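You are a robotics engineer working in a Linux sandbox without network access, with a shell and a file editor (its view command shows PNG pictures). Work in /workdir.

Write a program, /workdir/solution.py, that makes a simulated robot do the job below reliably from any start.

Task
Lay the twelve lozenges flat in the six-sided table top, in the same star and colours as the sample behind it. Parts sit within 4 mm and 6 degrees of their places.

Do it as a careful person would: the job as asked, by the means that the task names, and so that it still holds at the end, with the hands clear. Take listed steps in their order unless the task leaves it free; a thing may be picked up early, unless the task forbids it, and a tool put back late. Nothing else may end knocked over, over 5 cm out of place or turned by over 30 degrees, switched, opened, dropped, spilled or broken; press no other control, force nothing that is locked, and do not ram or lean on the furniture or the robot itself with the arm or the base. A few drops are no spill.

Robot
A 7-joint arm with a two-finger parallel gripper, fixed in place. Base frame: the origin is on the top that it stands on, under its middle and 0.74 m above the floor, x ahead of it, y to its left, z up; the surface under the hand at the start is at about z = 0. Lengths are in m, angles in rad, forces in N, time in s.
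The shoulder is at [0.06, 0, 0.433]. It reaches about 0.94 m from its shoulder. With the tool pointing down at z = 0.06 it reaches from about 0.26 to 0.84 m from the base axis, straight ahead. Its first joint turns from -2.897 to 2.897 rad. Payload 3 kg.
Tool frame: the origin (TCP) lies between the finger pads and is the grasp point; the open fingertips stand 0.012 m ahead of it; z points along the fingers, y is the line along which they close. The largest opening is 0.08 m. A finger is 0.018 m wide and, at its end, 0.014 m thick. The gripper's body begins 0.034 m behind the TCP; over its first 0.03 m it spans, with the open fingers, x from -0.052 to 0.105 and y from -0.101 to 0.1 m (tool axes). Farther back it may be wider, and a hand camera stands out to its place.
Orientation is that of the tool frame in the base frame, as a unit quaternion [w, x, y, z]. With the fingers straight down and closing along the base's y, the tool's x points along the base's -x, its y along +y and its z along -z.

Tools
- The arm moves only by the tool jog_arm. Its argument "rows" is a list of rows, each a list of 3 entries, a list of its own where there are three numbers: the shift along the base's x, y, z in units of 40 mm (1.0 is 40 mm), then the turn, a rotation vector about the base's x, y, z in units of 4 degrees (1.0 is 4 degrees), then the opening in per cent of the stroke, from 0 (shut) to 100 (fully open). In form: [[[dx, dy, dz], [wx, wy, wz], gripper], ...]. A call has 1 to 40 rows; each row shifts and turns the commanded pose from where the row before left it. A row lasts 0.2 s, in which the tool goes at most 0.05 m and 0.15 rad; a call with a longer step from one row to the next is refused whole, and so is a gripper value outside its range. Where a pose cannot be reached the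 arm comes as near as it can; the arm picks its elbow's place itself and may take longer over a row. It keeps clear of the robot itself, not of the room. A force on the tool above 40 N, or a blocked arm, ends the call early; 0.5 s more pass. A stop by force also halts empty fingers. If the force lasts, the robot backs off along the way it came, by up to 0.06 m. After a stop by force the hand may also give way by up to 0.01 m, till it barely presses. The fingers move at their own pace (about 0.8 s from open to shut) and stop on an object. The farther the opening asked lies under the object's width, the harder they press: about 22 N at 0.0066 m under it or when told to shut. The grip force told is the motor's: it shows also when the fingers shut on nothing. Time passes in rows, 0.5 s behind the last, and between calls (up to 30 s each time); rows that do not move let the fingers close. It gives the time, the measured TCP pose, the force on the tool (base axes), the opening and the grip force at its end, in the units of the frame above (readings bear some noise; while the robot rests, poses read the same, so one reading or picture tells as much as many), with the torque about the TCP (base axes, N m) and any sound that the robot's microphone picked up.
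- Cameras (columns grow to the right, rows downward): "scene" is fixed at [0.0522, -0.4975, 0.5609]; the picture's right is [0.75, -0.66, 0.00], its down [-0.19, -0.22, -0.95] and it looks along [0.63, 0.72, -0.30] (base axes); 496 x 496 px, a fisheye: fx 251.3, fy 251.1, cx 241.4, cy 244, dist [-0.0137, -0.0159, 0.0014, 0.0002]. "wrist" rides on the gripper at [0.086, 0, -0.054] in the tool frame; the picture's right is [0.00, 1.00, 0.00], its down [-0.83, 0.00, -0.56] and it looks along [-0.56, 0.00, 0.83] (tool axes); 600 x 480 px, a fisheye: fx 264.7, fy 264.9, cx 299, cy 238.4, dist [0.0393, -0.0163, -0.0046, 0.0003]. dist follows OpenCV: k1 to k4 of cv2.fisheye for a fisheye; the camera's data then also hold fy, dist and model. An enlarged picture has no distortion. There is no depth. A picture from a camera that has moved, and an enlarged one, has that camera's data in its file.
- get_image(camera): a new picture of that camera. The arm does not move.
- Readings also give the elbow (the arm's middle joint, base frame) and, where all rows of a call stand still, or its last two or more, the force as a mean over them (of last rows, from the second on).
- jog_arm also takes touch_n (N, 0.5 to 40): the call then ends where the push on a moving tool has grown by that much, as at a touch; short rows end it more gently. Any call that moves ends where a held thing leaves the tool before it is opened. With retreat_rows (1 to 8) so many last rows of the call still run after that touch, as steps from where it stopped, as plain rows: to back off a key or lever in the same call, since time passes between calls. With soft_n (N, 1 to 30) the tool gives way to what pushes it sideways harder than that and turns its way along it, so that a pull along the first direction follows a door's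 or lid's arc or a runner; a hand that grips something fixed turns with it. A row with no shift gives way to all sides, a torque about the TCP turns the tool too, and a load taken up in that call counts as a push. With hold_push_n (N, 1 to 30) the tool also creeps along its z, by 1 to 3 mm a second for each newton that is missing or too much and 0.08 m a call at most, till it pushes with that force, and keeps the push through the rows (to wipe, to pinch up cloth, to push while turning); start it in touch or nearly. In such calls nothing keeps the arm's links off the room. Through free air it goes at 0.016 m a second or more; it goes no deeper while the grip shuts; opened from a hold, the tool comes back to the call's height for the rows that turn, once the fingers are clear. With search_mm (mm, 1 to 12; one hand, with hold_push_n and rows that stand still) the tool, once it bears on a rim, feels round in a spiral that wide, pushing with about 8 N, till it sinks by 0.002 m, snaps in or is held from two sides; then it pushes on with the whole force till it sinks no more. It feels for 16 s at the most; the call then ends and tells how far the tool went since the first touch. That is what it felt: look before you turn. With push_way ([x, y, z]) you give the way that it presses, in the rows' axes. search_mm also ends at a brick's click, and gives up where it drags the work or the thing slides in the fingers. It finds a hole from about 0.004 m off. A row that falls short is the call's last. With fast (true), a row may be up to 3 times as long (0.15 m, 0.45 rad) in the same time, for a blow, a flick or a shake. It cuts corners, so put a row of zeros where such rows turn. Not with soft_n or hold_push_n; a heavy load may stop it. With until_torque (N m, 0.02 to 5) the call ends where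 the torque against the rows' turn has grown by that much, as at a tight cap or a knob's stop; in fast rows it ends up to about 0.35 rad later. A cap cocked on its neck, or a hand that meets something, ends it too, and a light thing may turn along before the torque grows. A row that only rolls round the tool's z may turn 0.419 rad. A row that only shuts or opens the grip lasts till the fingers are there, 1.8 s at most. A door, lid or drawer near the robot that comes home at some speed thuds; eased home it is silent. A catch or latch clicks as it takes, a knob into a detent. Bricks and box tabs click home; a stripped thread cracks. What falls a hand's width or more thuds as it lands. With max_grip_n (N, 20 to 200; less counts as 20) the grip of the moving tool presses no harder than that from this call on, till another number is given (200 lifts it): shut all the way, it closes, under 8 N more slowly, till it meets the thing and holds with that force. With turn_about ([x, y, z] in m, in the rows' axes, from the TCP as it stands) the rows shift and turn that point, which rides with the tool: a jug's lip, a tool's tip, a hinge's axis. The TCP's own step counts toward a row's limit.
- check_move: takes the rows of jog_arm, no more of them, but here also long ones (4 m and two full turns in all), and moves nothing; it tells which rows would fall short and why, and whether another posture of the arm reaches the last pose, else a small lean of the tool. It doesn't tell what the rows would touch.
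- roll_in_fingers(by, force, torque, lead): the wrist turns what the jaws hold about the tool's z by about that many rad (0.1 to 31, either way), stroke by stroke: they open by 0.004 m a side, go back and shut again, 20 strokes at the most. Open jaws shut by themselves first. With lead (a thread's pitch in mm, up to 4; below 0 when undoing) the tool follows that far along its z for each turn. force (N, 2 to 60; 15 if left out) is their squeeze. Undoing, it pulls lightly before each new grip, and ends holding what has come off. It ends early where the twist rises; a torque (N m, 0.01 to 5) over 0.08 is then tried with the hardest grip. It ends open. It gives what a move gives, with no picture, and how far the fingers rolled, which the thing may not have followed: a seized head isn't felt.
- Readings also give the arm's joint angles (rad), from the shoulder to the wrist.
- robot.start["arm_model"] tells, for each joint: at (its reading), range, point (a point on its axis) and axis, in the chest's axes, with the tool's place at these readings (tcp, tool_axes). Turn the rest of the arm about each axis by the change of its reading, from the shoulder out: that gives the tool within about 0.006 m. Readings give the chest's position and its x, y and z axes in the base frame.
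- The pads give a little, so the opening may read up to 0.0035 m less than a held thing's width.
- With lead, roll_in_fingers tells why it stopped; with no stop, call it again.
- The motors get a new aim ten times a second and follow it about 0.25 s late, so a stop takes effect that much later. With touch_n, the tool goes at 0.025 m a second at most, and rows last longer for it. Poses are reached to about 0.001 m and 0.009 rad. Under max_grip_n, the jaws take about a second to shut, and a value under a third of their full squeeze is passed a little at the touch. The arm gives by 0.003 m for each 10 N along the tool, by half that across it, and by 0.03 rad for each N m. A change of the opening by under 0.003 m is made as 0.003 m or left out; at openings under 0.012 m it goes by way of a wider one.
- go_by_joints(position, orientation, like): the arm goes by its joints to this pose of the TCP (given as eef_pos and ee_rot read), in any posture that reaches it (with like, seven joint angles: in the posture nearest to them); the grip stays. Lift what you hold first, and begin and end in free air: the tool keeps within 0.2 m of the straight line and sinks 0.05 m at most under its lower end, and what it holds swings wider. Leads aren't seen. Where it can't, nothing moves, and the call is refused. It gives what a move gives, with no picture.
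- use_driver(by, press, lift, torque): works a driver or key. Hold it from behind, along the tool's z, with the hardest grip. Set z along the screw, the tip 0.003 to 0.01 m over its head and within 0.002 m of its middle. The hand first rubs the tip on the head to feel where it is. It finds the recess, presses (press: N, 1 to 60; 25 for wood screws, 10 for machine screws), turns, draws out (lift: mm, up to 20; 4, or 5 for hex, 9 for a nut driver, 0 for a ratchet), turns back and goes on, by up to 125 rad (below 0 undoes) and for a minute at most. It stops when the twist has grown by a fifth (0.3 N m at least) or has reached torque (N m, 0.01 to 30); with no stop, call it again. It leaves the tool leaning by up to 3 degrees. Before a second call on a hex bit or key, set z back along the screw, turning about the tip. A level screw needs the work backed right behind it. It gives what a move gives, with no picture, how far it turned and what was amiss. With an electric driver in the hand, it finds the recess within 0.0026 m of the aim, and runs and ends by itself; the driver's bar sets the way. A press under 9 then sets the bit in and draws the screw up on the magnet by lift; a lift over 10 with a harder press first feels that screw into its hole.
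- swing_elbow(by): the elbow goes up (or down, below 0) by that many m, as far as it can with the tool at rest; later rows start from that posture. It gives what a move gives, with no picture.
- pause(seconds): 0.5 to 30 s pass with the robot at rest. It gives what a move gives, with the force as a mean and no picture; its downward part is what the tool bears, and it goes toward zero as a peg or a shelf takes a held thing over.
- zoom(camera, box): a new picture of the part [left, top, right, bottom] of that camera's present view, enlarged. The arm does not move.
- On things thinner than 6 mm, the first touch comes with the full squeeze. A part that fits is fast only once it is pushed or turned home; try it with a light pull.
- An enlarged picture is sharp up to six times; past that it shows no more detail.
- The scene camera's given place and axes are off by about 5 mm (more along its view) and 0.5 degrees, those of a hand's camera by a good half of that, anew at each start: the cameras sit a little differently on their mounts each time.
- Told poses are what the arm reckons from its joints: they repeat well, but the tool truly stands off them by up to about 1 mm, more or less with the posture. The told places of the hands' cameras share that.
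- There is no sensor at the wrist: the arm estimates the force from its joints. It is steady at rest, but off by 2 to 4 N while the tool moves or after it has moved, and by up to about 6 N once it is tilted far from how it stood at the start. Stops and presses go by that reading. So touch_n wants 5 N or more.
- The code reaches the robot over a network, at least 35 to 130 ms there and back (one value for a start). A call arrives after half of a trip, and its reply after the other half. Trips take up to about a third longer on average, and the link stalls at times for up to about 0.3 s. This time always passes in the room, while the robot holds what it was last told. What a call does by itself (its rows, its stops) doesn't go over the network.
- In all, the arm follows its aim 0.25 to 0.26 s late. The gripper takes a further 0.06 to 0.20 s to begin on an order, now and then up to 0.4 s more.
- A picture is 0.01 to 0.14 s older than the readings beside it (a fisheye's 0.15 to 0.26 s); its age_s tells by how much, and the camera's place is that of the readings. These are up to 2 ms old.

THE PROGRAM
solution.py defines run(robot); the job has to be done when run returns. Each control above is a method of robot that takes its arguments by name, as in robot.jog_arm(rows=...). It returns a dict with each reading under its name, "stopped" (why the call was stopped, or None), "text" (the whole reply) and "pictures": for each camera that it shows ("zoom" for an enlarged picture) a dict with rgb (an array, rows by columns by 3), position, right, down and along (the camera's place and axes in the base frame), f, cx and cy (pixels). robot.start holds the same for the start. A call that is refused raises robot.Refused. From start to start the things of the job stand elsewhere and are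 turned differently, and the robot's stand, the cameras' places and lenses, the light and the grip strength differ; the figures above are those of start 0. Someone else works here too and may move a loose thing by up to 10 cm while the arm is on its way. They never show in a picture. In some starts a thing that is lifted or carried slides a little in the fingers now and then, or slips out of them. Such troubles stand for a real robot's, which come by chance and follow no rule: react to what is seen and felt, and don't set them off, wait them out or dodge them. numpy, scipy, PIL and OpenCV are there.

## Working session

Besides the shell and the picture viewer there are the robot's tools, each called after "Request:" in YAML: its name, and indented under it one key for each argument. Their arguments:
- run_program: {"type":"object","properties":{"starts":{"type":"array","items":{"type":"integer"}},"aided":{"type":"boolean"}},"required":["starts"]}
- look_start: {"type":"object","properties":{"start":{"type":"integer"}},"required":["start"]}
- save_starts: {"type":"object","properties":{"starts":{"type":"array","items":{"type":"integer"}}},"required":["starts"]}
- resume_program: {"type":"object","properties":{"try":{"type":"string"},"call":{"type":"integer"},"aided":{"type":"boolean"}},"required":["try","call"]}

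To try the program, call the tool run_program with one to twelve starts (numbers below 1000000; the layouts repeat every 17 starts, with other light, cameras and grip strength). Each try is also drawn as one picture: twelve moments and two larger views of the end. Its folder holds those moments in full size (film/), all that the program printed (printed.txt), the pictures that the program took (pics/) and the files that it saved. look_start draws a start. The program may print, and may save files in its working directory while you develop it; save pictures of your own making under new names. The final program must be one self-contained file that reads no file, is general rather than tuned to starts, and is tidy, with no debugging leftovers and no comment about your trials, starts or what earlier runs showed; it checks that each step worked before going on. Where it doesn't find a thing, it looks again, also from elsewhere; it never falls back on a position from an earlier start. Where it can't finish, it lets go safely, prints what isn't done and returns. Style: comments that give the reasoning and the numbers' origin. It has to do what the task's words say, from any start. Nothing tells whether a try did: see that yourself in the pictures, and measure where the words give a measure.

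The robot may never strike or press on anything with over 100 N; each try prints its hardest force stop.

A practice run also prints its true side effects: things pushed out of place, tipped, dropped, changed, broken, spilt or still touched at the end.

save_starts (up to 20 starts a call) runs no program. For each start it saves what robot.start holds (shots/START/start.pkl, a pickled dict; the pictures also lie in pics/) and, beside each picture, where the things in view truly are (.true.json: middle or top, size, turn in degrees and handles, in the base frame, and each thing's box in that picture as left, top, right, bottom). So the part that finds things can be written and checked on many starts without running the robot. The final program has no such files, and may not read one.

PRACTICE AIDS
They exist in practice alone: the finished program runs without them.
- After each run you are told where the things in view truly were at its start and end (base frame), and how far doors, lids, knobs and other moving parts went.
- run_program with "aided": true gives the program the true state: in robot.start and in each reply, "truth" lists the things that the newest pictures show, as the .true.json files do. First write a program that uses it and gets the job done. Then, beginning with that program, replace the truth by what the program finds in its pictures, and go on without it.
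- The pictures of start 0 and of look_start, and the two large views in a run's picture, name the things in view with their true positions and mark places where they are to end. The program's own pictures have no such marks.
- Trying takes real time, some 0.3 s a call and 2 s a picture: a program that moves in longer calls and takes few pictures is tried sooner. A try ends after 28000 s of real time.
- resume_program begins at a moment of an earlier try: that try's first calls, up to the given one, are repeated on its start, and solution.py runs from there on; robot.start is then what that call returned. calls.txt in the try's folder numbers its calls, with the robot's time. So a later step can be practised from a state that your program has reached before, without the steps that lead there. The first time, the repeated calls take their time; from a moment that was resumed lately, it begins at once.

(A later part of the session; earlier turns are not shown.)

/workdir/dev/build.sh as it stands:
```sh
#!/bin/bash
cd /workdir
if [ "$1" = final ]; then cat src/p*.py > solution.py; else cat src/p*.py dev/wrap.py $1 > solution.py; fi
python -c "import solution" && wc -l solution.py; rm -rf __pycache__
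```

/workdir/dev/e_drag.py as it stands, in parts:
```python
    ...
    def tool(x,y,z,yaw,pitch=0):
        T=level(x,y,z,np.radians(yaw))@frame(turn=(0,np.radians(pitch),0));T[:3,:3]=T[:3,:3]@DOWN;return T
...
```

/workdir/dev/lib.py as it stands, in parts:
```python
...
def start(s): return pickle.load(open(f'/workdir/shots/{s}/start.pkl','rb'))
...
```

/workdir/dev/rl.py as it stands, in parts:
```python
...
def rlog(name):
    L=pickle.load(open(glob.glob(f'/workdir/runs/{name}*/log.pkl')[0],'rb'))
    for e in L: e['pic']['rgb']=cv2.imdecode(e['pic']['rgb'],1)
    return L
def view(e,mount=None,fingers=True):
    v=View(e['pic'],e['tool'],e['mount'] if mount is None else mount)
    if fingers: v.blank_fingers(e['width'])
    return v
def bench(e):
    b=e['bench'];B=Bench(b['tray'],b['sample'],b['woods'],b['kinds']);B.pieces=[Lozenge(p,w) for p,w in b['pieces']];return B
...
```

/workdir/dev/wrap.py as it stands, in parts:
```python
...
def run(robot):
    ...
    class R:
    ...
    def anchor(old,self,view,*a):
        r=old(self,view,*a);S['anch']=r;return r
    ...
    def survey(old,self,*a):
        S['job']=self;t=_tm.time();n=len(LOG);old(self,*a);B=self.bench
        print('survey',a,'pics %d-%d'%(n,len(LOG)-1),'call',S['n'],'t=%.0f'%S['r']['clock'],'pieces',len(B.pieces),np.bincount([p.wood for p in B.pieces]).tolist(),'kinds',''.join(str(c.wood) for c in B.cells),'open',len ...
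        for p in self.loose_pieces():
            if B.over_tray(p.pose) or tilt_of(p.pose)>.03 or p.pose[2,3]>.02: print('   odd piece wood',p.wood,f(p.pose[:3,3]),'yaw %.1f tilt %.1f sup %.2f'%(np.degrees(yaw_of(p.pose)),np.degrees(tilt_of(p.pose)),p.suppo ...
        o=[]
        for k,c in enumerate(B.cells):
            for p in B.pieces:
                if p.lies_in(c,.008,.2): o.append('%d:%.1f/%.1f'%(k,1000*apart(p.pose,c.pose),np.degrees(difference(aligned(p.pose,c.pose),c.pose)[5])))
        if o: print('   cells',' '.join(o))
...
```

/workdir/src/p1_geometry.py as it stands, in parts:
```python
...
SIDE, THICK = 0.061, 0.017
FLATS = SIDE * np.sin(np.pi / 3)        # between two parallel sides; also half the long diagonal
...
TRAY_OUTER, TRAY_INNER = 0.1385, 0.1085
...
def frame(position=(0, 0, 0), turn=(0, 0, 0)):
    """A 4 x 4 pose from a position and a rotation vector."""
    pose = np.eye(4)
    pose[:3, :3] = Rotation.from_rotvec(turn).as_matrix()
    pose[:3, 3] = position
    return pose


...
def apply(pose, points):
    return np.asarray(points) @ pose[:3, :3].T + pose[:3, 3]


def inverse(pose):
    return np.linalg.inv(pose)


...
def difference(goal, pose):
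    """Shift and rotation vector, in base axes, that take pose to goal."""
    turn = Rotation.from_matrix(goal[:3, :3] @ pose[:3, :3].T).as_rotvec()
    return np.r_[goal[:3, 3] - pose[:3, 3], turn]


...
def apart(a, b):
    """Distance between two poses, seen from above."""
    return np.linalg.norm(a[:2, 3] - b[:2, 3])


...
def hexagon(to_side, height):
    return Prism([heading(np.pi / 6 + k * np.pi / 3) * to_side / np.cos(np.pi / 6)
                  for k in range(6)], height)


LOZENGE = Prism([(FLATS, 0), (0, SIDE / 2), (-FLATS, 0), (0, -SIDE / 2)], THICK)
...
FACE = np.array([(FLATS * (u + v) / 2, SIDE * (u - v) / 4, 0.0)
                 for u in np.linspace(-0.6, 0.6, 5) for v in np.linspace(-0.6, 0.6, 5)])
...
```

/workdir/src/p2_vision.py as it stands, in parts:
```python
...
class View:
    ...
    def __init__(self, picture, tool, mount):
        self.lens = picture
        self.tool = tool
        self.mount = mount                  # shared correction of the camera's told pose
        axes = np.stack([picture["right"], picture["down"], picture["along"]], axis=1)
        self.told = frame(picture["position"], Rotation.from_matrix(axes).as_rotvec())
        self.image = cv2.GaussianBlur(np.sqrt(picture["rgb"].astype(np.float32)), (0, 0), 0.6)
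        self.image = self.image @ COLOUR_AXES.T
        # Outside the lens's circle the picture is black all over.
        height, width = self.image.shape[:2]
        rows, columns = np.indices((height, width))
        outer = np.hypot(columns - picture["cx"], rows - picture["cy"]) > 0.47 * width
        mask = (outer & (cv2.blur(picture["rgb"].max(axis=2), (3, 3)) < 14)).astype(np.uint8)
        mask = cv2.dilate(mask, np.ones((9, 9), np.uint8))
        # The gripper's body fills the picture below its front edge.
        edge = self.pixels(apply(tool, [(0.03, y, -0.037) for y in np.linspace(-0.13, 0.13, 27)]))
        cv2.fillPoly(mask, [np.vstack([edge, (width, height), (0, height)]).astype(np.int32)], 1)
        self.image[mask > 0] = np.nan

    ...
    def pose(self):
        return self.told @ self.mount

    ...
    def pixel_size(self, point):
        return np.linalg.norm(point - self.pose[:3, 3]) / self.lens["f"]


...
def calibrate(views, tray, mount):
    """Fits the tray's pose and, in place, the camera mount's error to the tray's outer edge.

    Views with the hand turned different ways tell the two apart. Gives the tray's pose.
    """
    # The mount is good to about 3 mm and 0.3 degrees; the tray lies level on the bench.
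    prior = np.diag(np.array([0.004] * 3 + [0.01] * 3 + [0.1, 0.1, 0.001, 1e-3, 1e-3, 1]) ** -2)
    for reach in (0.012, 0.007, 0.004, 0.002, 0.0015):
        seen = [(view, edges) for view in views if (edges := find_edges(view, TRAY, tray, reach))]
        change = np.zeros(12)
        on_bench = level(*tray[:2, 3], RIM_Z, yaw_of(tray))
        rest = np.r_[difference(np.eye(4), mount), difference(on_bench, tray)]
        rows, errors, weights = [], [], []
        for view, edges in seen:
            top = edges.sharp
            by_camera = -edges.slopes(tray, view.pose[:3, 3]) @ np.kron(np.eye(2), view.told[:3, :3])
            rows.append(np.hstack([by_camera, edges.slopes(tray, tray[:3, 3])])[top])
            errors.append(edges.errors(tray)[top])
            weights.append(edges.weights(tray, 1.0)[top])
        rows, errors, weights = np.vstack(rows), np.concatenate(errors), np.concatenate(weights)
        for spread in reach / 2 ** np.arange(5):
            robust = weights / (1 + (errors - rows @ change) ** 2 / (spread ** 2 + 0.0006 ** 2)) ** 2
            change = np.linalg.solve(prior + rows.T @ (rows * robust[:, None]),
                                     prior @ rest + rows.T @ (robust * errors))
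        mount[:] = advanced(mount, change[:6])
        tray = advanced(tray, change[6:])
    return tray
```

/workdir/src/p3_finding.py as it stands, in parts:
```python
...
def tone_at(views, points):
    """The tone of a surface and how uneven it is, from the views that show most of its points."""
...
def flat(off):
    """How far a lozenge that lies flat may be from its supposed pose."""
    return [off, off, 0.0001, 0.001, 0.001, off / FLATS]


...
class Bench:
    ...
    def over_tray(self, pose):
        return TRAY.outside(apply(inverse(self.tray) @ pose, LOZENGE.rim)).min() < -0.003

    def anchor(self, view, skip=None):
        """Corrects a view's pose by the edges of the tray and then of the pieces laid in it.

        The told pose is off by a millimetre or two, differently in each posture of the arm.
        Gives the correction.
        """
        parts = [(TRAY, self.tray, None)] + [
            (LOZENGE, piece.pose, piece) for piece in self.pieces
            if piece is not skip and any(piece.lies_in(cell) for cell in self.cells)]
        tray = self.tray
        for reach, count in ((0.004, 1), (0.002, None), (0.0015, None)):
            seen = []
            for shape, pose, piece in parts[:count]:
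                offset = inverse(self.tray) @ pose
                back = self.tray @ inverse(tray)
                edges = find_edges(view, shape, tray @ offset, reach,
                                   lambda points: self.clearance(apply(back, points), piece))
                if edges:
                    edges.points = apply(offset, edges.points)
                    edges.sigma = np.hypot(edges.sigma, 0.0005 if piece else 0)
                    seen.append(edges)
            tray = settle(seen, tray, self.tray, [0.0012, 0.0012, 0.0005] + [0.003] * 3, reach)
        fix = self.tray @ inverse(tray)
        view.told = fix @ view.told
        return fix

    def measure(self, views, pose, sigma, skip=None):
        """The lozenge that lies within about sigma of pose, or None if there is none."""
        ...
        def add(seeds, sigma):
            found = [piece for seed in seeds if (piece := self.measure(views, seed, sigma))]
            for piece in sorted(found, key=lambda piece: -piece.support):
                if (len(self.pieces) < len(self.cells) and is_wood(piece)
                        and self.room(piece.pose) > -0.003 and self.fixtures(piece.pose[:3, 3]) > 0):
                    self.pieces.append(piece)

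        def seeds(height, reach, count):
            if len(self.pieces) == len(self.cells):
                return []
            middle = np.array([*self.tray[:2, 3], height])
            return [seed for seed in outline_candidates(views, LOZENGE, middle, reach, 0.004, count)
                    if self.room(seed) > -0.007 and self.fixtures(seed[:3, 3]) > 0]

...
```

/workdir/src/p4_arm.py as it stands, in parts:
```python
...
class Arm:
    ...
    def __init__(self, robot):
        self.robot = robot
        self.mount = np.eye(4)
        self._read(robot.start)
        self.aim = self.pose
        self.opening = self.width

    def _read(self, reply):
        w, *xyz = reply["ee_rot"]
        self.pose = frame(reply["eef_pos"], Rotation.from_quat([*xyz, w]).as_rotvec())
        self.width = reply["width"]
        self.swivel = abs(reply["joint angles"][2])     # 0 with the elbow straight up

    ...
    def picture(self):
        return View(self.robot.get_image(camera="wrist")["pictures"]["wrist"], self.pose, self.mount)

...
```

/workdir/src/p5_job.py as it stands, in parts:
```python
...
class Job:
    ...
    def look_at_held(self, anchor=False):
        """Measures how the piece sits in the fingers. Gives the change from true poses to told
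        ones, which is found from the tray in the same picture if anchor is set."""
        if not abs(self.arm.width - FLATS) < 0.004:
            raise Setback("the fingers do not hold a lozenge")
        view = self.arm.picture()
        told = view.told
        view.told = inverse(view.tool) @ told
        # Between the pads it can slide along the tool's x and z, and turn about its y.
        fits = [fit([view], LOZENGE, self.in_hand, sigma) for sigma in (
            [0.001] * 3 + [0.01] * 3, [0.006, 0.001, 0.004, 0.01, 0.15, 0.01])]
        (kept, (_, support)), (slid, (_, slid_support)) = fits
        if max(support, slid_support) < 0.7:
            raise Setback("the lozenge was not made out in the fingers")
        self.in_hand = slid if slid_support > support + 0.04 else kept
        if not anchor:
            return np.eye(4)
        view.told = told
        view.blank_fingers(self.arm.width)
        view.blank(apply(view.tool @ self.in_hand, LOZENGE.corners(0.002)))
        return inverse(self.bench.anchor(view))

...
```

```bash
cd /workdir/dev && cat > t_b.py <<'EOF'
from rl import *
L=rlog('011_start3')
C=[inverse(e['tool'])@view(e).told for e in L[:83]]
ref=C[14]
for i in list(range(0,22))+list(range(48,68)): print(i,L[i]['held'],np.round(1000*difference(C[i]@inverse(ref),np.eye(4)),1),np.round(L[i]['tool'][:3,3],4),L[i]['pic'].get('age_s'))
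print(L[12]['pic']['position'],L[12]['pic']['right'],L[12]['pic'].keys())
EOF
python t_b.py; sed -n 30,60p ../runs/011_start3/calls.txt | cut -c1-150
```

```text
0 False [ 2.4  0.8  0.5 -1.9  2.8 -0.3] [0.122  0.3547 0.3295] 0.169
1 False [ 1.9 -0.2  0.4 -2.3  3.6 -0.1] [0.301  0.2671 0.3305] 0.191
2 False [ 1.  -0.6  0.1 -0.8  0.5 -1.2] [0.4062 0.0988 0.3301] 0.179
3 False [ 0.7 -0.1 -0.1 -0.8  1.7 -0.4] [ 0.4067 -0.0995  0.3298] 0.167
4 False [-0.5  0.6 -0.2 -1.   1.   0.7] [ 0.3003 -0.2672  0.3305] 0.179
5 False [-0.5  1.5 -0.6 -2.7  0.2 -1.2] [ 0.1219 -0.3542  0.3295] 0.191
6 False [ 0.8 -0.3  0.   0.3  3.  -1.6] [0.4655 0.1093 0.4006] 0.177
7 False [ 0.8 -0.4  0.1  0.1  1.4  0.3] [0.3963 0.0535 0.1699] 0.177
8 False [-0.9  0.4 -0.2 -1.4 -0.1 -0.9] [0.3963 0.0539 0.1396] 0.189
9 False [ 2.2  1.1  0.  -1.2  3.6 -0.1] [0.3963 0.0536 0.1398] 0.161
10 False [ 1.5  2.6 -0.1 -4.6  3.  -1. ] [0.3958 0.0538 0.14  ] 0.187
11 False [-0.4  1.7 -0.2 -1.8  0.4 -1. ] [ 0.1575 -0.353   0.0889] 0.174
12 True [-0.7  1.9 -0.3 -4.4  1.4  1.8] [ 0.1579 -0.3515  0.0898] 0.169
13 True [-0.2  0.  -0.3  1.   1.6  1.4] [0.2779 0.0025 0.09  ] 0.161
14 True [ 0.  0.  0. -0.  0.  0.] [0.2783 0.0037 0.0515] 0.167
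15 False [-0.1 -0.1 -0.  -2.   2.6 -1.5] [0.2755 0.0022 0.0905] 0.161
16 False [ 1.6 -0.4  0.3 -1.7  2.6 -1.1] [0.4679 0.2953 0.0901] 0.171
17 True [ 1.7 -0.3  0.2 -2.1  1.8  0.3] [0.4691 0.2944 0.0901] 0.162
18 True [ 1.3 -0.6  0.2 -0.6  3.8 -1.7] [0.2765 0.0972 0.0909] 0.189
19 True [ 1.1 -0.5  0.2 -1.   3.5 -1.1] [0.2755 0.097  0.0512] 0.171
20 False [ 1.  -0.2  0.3 -1.9  2.9  0.4] [0.2713 0.0977 0.0902] 0.167
21 False [ 1.6 -0.5 -0.1 -1.5  3.2 -0.5] [0.5076 0.4389 0.09  ] 0.178
48 False [ 2.3  1.7  0.3 -3.7  1.4  0.7] [0.1543 0.2963 0.0907] 0.16
49 True [ 1.8  2.1  0.4 -1.5  2.2 -0.3] [0.1552 0.2968 0.09  ] 0.167
50 True [-0.7  0.1  0.5  0.8  1.8 -0.2] [0.4325 0.096  0.0895] 0.162
51 True [-0.3  0.1 -0.  -1.   1.3  0.6] [0.4333 0.098  0.052 ] 0.185
52 False [-0.1  0.2  0.2  0.7  1.7 -1.1] [0.4343 0.0987 0.0902] 0.188
53 False [ 1.1 -0.5 -0.  -0.8  3.2  1. ] [0.338  0.3032 0.0905] 0.164
54 True [ 0.9 -0.3  0.3 -1.1  2.6 -0.9] [0.3387 0.3026 0.0896] 0.189
55 True [ 1.4  0.   0.1 -1.7  2.9  0.2] [0.3036 0.0502 0.0898] 0.19
56 True [ 1.4 -0.1  0.1 -1.5  3.2 -0.7] [0.3045 0.0516 0.0525] 0.172
57 False [ 1.  -0.3  0.1 -2.1  3.1 -0.2] [0.3014 0.0511 0.089 ] 0.179
58 False [ 1.8  0.4  0.4 -3.3  3.1 -1.5] [0.3842 0.469  0.0906] 0.171
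59 True [ 1.8  0.1  0.3 -0.2  2.6  1.1] [0.3855 0.4689 0.0899] 0.181
60 True [ 1.1 -0.4 -0.4 -0.   2.9  1.4] [0.3277 0.0044 0.0901] 0.177
61 True [ 0.8 -0.3  0.3 -0.5  2.5  0.3] [0.3275 0.0036 0.0529] 0.159
62 False [ 1.  -0.3  0.4 -0.   3.7  0.5] [0.3273 0.0037 0.0904] 0.18
63 False [ 2.3  0.3  0.1 -1.7  3.6 -0. ] [0.1814 0.4445 0.09  ] 0.175
64 True [ 2.3  0.4  0.  -1.1  4.5  0.8] [0.1834 0.4451 0.0898] 0.187
65 True [-0.6 -0.1  0.1 -0.6  2.3 -0.1] [0.3293 0.0953 0.0899] 0.181
66 True [-0.6  0.2  0.1 -0.1  1.3 -0.1] [0.3272 0.0971 0.0528] 0.163
67 False [-0.3 -0.1 -0.1 -0.7  1.4  1.8] [0.3265 0.0994 0.0899] 0.161
[ 0.1722 -0.2741  0.1536] [ 0.9854 -0.1702 -0.0033] dict_keys(['position', 'right', 'down', 'along', 'f', 'cx', 'cy', 'fy', 'dist', 'model', 'age_s', 'rgb'])
30 46.9 s check_move
31 46.9 s check_move
32 47.0 s check_move
33 55.2 s jog_arm
34 55.2 s get_image
35 56.2 s jog_arm
36 58.2 s jog_arm
37 59.7 s jog_arm
38 60.9 s jog_arm
39 60.9 s get_image
40 62.5 s swing_elbow
41 62.6 s check_move
42 66.5 s jog_arm
43 66.6 s get_image
44 69.4 s jog_arm
45 69.5 s get_image
46 70.5 s jog_arm
47 72.0 s jog_arm
48 73.0 s jog_arm
49 74.3 s jog_arm
50 75.5 s jog_arm
51 75.6 s get_image
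52 75.7 s check_move
53 75.8 s check_move
54 75.9 s check_move
55 75.9 s check_move
56 76.8 s swing_elbow
57 76.8 s check_move
58 80.6 s jog_arm
59 80.7 s get_image
60 81.8 s jog_arm
```

```bash
cd /workdir/dev && cat > t_b.py <<'EOF'
from rl import *
for name in ('011_start3','011_start7'):
    L=rlog(name)
    T=np.array([e['tool'] for e in L]);C=np.array([view(e,fingers=False).told for e in L])
    A=np.vstack([np.hstack([t[:3,:3],np.eye(3)]) for t in T]);b=(C[:,:3,3]-T[:,:3,3]).ravel()
    x=np.linalg.lstsq(A,b,rcond=None)[0];print(name,'c,d',np.round(x*1000,2),'res',np.round((b-A@x).reshape(-1,3).std(0)*1000,2))
    R0=Rotation.from_matrix(np.transpose(T[:,:3,:3],(0,2,1))@C[:,:3,:3]).mean().as_matrix()
    b=Rotation.from_matrix(C[:,:3,:3]@np.transpose(T[:,:3,:3]@R0,(0,2,1))).as_rotvec().ravel()
    x=np.linalg.lstsq(A,b,rcond=None)[0];print('   rot',np.round(x*1000,2),'res',np.round((b-A@x).reshape(-1,3).std(0)*1000,2))
for s in range(17):
    st=start(s);q=st['ee_rot'];t=frame(st['eef_pos'],Rotation.from_quat([*q[1:],q[0]]).as_rotvec());p=st['pictures']['wrist']
    print(s,np.round(1000*apply(inverse(t),p['position']),1),np.round(t[:3,:3].T@p['along'],3),np.round(t[:3,:3].T@p['right'],3),p['rgb'].shape,p['f'])
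EOF
python t_b.py
```

```text
011_start3 c,d [ 86.21   0.   -53.98   0.43  -1.41   1.17] res [0.19 0.19 0.17]
   rot [-0.64 -0.19 -0.21 -1.27  0.2  -0.07] res [0.86 0.85 0.9 ]
011_start7 c,d [ 8.622e+01 -1.000e-02 -5.398e+01 -4.700e-01 -1.440e+00  1.200e+00] res [0.19 0.18 0.16]
   rot [ 0.27 -0.31  0.21  0.53  0.5   0.17] res [0.84 0.86 0.85]
0 [ 87.1   0.7 -55.2] [-0.563  0.001  0.827] [ 0.001  1.    -0.   ] (480, 600, 3) 264.7
1 [ 84.9  -0.2 -55. ] [-0.562  0.001  0.827] [ 0.     1.    -0.001] (480, 600, 3) 264.7
2 [ 86.7  -1.1 -55. ] [-0.563 -0.001  0.827] [-0.002  1.     0.   ] (480, 600, 3) 264.7
3 [ 85.5  -1.5 -55.4] [-0.561 -0.001  0.828] [0.    1.    0.002] (480, 600, 3) 264.7
4 [ 87.2  -0.9 -55.6] [-0.563 -0.001  0.827] [-0.     1.     0.001] (480, 600, 3) 264.7
5 [ 84.5  -0.5 -54.5] [-0.563  0.001  0.827] [ 0.001  1.    -0.   ] (480, 600, 3) 264.7
6 [ 84.9  -1.1 -54.9] [-0.562  0.001  0.827] [ 0.001  1.    -0.   ] (480, 600, 3) 264.7
7 [ 86.6  -1.4 -55. ] [-0.562  0.001  0.827] [ 0.001  1.    -0.001] (480, 600, 3) 264.7
8 [ 86.4   1.2 -55.5] [-0.561 -0.     0.828] [-0.  1.  0.] (480, 600, 3) 264.7
9 [ 84.9  -0.8 -55.2] [-0.562  0.002  0.827] [ 0.002  1.    -0.002] (480, 600, 3) 264.7
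10 [ 85.3  -0.5 -55.2] [-0.561 -0.002  0.828] [-0.002  1.     0.001] (480, 600, 3) 264.7
11 [ 86.1  -1.1 -54.8] [-0.563  0.001  0.826] [-0.     1.    -0.001] (480, 600, 3) 264.7
12 [ 86.5   1.  -55. ] [-0.561  0.002  0.828] [ 0.002  1.    -0.001] (480, 600, 3) 264.7
13 [ 87.2  -0.2 -54.8] [-0.563  0.     0.826] [ 0.  1. -0.] (480, 600, 3) 264.7
14 [ 86.1   1.2 -55. ] [-0.562  0.     0.827] [0.001 1.    0.   ] (480, 600, 3) 264.7
15 [ 85.1   0.8 -54.7] [-0.564 -0.001  0.826] [0.    1.    0.001] (480, 600, 3) 264.7
16 [ 84.9  -0.2 -55. ] [-0.56   0.     0.828] [ 0.  1. -0.] (480, 600, 3) 264.7
```

```bash
cd /workdir && cat > dev/ed.py <<'EOF'
class F:
    def __init__(s,n):
        import glob
        s.p=glob.glob('/workdir/src/%s*.py'%n)[0] if len(n)==2 else n;s.s=open(s.p).read()
    def rep(s,a,b):
        assert s.s.count(a)==1,(s.s.count(a),a)
        s.s=s.s.replace(a,b);s.save();return s
    def between(s,a,b,new):
        assert s.s.count(a)==1,(s.s.count(a),a)
        i=s.s.index(a);j=s.s.index(b,i) if b else len(s.s);s.s=s.s[:i]+new+s.s[j:];s.save();return s
    def save(s): open(s.p,'w').write(s.s)
EOF
cd dev && python - <<'EOF'
from ed import F
f=F('p2')
f.rep('''        self.mount = mount                  # shared correction of the camera's told pose
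        axes = np.stack([picture["right"], picture["down"], picture["along"]], axis=1)
        self.told = frame(picture["position"], Rotation.from_matrix(axes).as_rotvec())
''','''        self.mount = mount                  # the camera's pose on the tool, shared by all views
''')
f.rep('return self.told @ self.mount','return self.tool @ self.mount')
f.rep('''    """Fits the tray's pose and, in place, the camera mount's error to the tray's outer edge.
''','''    """Fits the tray's pose and, in place, the camera's mount to the tray's outer edge.
''')
f.rep('''    for reach in (0.012, 0.007, 0.004, 0.002, 0.0015):
''','''    given = mount.copy()
    for reach in (0.012, 0.007, 0.004, 0.002, 0.0015):
''')
f.rep('difference(np.eye(4), mount)','difference(given, mount)')
f.rep('view.told[:3, :3])','view.tool[:3, :3])')
f=F('p3')
f.rep('view.told = fix @ view.told','view.tool = fix @ view.tool')
f=F('p4')
f.rep('''        self.mount = np.eye(4)
        self._read(robot.start)
''','''        self._read(robot.start)
        camera = robot.start["pictures"]["wrist"]
        axes = Rotation.from_matrix(np.transpose([camera[k] for k in ("right", "down", "along")]))
        self.mount = inverse(self.pose) @ frame(camera["position"], axes.as_rotvec())
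''')
f=F('p5')
f.rep('''        told = view.told
        view.told = inverse(view.tool) @ told
''','''        view.tool = np.eye(4)
''')
f.rep('view.told = told','view.tool = self.arm.pose')
f=F('/workdir/dev/wrap.py')
f.rep("f(difference(self.arm.mount,np.eye(4)))","f(difference(self.arm.mount,S['m0']))")
f.rep("S['job']=self;t=","S.setdefault('m0',self.arm.mount.copy());S['job']=self;t=")
f=F('/workdir/dev/rl.py')
f.rep('''cv2.imdecode(e['pic']['rgb'],1)
''','''cv2.imdecode(e['pic']['rgb'],1)
    if name.startswith('011'):
        for e in L:
            p=e['pic'];e['mount']=inverse(e['tool'])@frame(p['position'],Rotation.from_matrix(np.stack([p['right'],p['down'],p['along']],1)).as_rotvec())@e['mount']
''')
EOF
cat > t_b.py <<'EOF'
from rl import *
WF=np.array([(FLATS * (u + v) / 2, SIDE * (u - v) / 4, 0.0) for u in np.linspace(-0.85, 0.85, 7) for v in np.linspace(-0.85, 0.85, 7)])
for name in ('011_start3','011_start7'):
    L=rlog(name);R=[]
    for i,e in enumerate(L[:83]):
        if e['held'] or e['bench'] is None or e['tool'][2,3]>.1: continue
        B=bench(e)
        if apart(e['tool'],B.tray)>.11: continue
        v=view(e);B.anchor(v);P=B.pieces;B.pieces=[]
        tt=tone_at([v],apply(B.tray,hexagon((TRAY_INNER + TRAY_OUTER) / 2, 0).rim))[0]
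        for k,c in enumerate(B.cells):
            full=any(apart(p.pose,c.pose)<.005 for p in P)
            p=B.measure([v],c.pose,flat(.0015))
            if p is None: continue
            u=tone_at([v],apply(p.pose,WF))[1]
            if full: R.append((p.uneven,u))
            else: print(name,i,'hole',k,np.round(p.tone,2),'tray',np.round(tt,2),'un %.2f wide %.2f sup %.2f'%(p.uneven,u,p.support),np.round(1000*difference(p.pose,c.pose),1))
    print(np.round(np.nanpercentile(R,[50,90,99,100],axis=0),2),np.round(B.woods,2))
EOF
python t_b.py
```

```text
011_start3 77 hole 6 [ 2.63  1.79 -0.9 ] tray [nan nan nan] un 0.26 wide 0.35 sup 1.00 [ 1.4 -0.9  0.   0.  -0.  30. ]
[[0.06 0.07]
 [0.13 0.16]
 [0.2  0.21]
 [0.2  0.21]] [[ 1.99  1.13 -1.97]
 [ 3.25  1.37 -1.09]
 [ 5.02  2.22 -1.38]]
011_start7 77 hole 6 [ 2.43  2.32 -1.6 ] tray [nan nan nan] un 0.12 wide 0.12 sup 1.00 [ 0.8 -0.4  0.   0.1 -0.  18.5]
[[0.06 0.07]
 [0.12 0.14]
 [0.2  0.21]
 [0.2  0.22]] [[ 2.13  1.08 -1.96]
 [ 3.29  1.37 -1.13]
 [ 4.93  2.22 -1.44]]
```

```bash
cd /workdir/dev && python - <<'EOF'
from ed import F
f=F('p3')
f.rep('''def find_tray(views):''','''def wall_contrast(views, pose):
    """A gap between laid pieces has a lozenge's outline too, but shows their walls within it.

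    Gives how far the tone differs from the middle's, at the side where that is plainest.
    """
    depth, contrasts = 0.009, [0.0]
    for view in views:
        eye = apply(inverse(pose), view.pose[:3, 3])
        middle, _ = tone_at([view], apply(pose, 0.6 * FACE))
        for start, end, normal in zip(LOZENGE.starts, LOZENGE.ends, LOZENGE.normals):
            inset = depth * (FLATS / 2 - normal @ eye) / np.linalg.norm(eye)
            if inset > 0.001 + 3 * view.pixel_size(pose[:3, 3]):
                wall = np.linspace(start, end, 15)[4:-4] - (0, 0, depth)
                contrasts.append(np.linalg.norm(tone_at([view], apply(pose, wall))[0] - middle))
    return np.nanmax(contrasts)


def find_tray(views):''')
f.between('''        rim = hexagon((TRAY_INNER''','''        def add(''','''
        def is_wood(piece):
            return (np.linalg.norm(self.woods - piece.tone, axis=1).min() < 2 and piece.uneven < 0.3
                    and not (self.over_tray(piece.pose) and wall_contrast(views, piece.pose) > 1.2))

''')
f.rep('''        for cell in self.cells:
            add([cell.pose], flat(0.0015))
        add(seeds(THICK, 0.66, 50), flat(0.003))
''','''        add([seed for seed in seeds(THICK, 0.66, 50) if not self.over_tray(seed)], flat(0.003))
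        add([cell.pose for cell in self.cells], flat(0.0015))
''')
EOF
./build.sh; awk '$2>362 && $2<373' ../runs/011_start3/calls.txt; echo; awk '$2>368 && $2<379' ../runs/011_start7/calls.txt
```

```text
1299 solution.py
311 364.0 s jog_arm
312 364.1 s get_image
313 365.1 s jog_arm
314 366.5 s jog_arm
315 367.4 s jog_arm
316 368.8 s jog_arm
317 370.0 s jog_arm
318 370.0 s get_image
319 370.2 s check_move
320 370.2 s check_move
321 370.3 s check_move

305 369.5 s jog_arm
306 369.6 s get_image
307 370.6 s jog_arm
308 372.0 s jog_arm
309 373.0 s jog_arm
310 374.4 s jog_arm
311 375.6 s jog_arm
312 375.7 s get_image
313 375.9 s check_move
314 376.0 s check_move
315 376.1 s check_move
```

Request:
resume_program:
  try: "011_start3"
  call: 318
  aided: true

```text
start 3: the program ran to its end; ended at 494 s after 83 calls; force stops 0; side effects: none; picture: runs/012_start3/film.png
truly, at the start (base frame, m): maple lozenge middle [0.156, 0.297, 0.009], turned -79.0 degrees; maple lozenge middle [0.35, -0.2, 0.009], turned -25.0 degrees; maple lozenge middle [0.507, 0.44, 0.009], turned -112.0 degrees; maple lozenge middle [0.159, -0.342, 0.009], turned -129.0 degrees; maple lozenge middle [0.462, 0.291, 0.009], turned -110.0 degrees; maple lozenge middle [0.334, -0.341, 0.009], turned -34.0 degrees; walnut lozenge middle [0.33, 0.302, 0.009], turned -14.0 degrees; cherry lozenge middle [0.46, -0.218, 0.009], turned -91.0 degrees; walnut lozenge middle [0.203, -0.2, 0.009], turned -88.0 degrees; cherry lozenge middle [0.385, 0.469, 0.009], turned 99.0 degrees; walnut lozenge middle [0.552, -0.209, 0.009], turned -99.0 degrees; cherry lozenge middle [0.183, 0.446, 0.009], turned -130.0 degrees
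truly, at the end (base frame, m): maple lozenge middle [0.435, 0.097, 0.017], turned 120.0 degrees; maple lozenge middle [0.354, 0.143, 0.017], turned 0.0 degrees; maple lozenge middle [0.354, -0.044, 0.017], turned -180.0 degrees; maple lozenge middle [0.273, 0.003, 0.017], turned -60.0 degrees; maple lozenge middle [0.273, 0.096, 0.017], turned -120.0 degrees; maple lozenge middle [0.435, 0.003, 0.017], turned 60.0 degrees; walnut lozenge middle [0.299, 0.049, 0.017], turned 0.0 degrees; cherry lozenge middle [0.409, 0.05, 0.017], turned 0.0 degrees; walnut lozenge middle [0.38, 0.097, 0.017], turned 60.0 degrees; cherry lozenge middle [0.327, 0.003, 0.017], turned 60.0 degrees; walnut lozenge middle [0.381, 0.003, 0.017], turned -60.0 degrees; cherry lozenge middle [0.326, 0.097, 0.017], turned 120.0 degrees; sample middle [0.635, 0.144, 0.144], turned -90.0 degrees; table top middle [0.354, 0.05, 0.01], turned -90.0 degrees
survey (0,) pics 0-10 call 29 t=409 pieces 12 [6, 3, 3] kinds 000000212121 open 1 minsup 0.86 tray [354.4, 50.2] 0.06 mount [-2.7, 1.6, 2.9, 1.2, -5.6, 0.6] real 38
   cells 0:1.1/0.0 1:0.9/-0.1 2:0.9/-0.2 3:0.4/-0.0 4:0.9/-0.4 5:0.9/0.3 7:0.3/-0.2 8:1.0/-1.1 9:1.1/-0.2 10:1.2/-0.0 11:0.8/0.1
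take wood 2 r 0.456 az -29 roll -33 lean -0 call 31 t=409 checks 6
     swing [-0.42, 0.26, 0.5, 2.72, -0.33, 0.46, -2.37] [-0.42, 0.26, 0.5, 2.72, -0.33, 0.46, -2.37]
    recheck #11 [0.3, 0.4, 0.1] yaw -0.1 sup [[1.0, 1.0]] T-est [-0.7, -0.8, 0.4] yaw 0.5 tilt 0  j [0.55, -0.22, 2.44]
    held #12 w 51.8 change [-0.3, -0.6, 0.8] [0.2, 0.6, -0.0] sup [[1.0, 1.0], [1.0, 1.0]] tilt 0.6 T-est [0.0, 0.9, 0.5] yaw 0.5 tilt 0 
  lay cell 6 off 0.0 room 1.2 call 40
    held #13 w 51.8 change [-0.2, 0.0, 0.5] [-0.2, -0.3, -0.1] sup [[1.0, 1.0], [1.0, 1.0]] tilt 0.3 T-est [-0.6, -0.6, -0.1] yaw -0.0 tilt 0 anchor [-0.3, 0.0, 0.4, -3.5, -1.9, -1.7]
    held #14 w 51.8 change [1.0, 0.2, -0.4] [0.5, -0.3, 0.2] sup [[1.0, 1.0], [1.0, 1.0]] tilt 0.5 T-est [0.1, -0.3, 0.2] yaw 0.2 tilt 0 anchor [-0.0, -0.4, 0.5, -2.8, -1.5, 0.0]
    recheck #15 [0.1, 0.2, 0.1] yaw -0.7 sup [[1.0, 1.0]] T-est [0.0, -0.5, 0.4] yaw 0.7 tilt 0 anchor [0.0, -0.4, 0.5, -2.5, -4.0, -0.6] j [0.43, 0.04, 2.77]
survey (0,) pics 16-26 call 80 t=483 pieces 12 [6, 3, 3] kinds 000000212121 open 0 minsup 0.92 tray [354.1, 50.3] 0.04 mount [-2.7, 1.8, 3.3, 0.5, -5.2, 1.3] real 37
   cells 0:1.1/0.0 1:0.9/-0.0 2:0.9/-0.2 3:0.4/-0.0 4:0.9/-0.4 5:0.9/0.2 6:0.4/0.1 7:0.6/-0.5 8:1.0/-1.1 9:1.1/-0.1 10:1.1/-0.0 11:0.6/-0.1
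     swing [-0.26, 0.26, 0.37, 2.69, -0.24, 0.47, -2.42] [-0.26, 0.26, 0.37, 2.69, -0.24, 0.47, -2.42]
All twelve lozenges lie in their places.
end t=494 calls 83 pics 27
```

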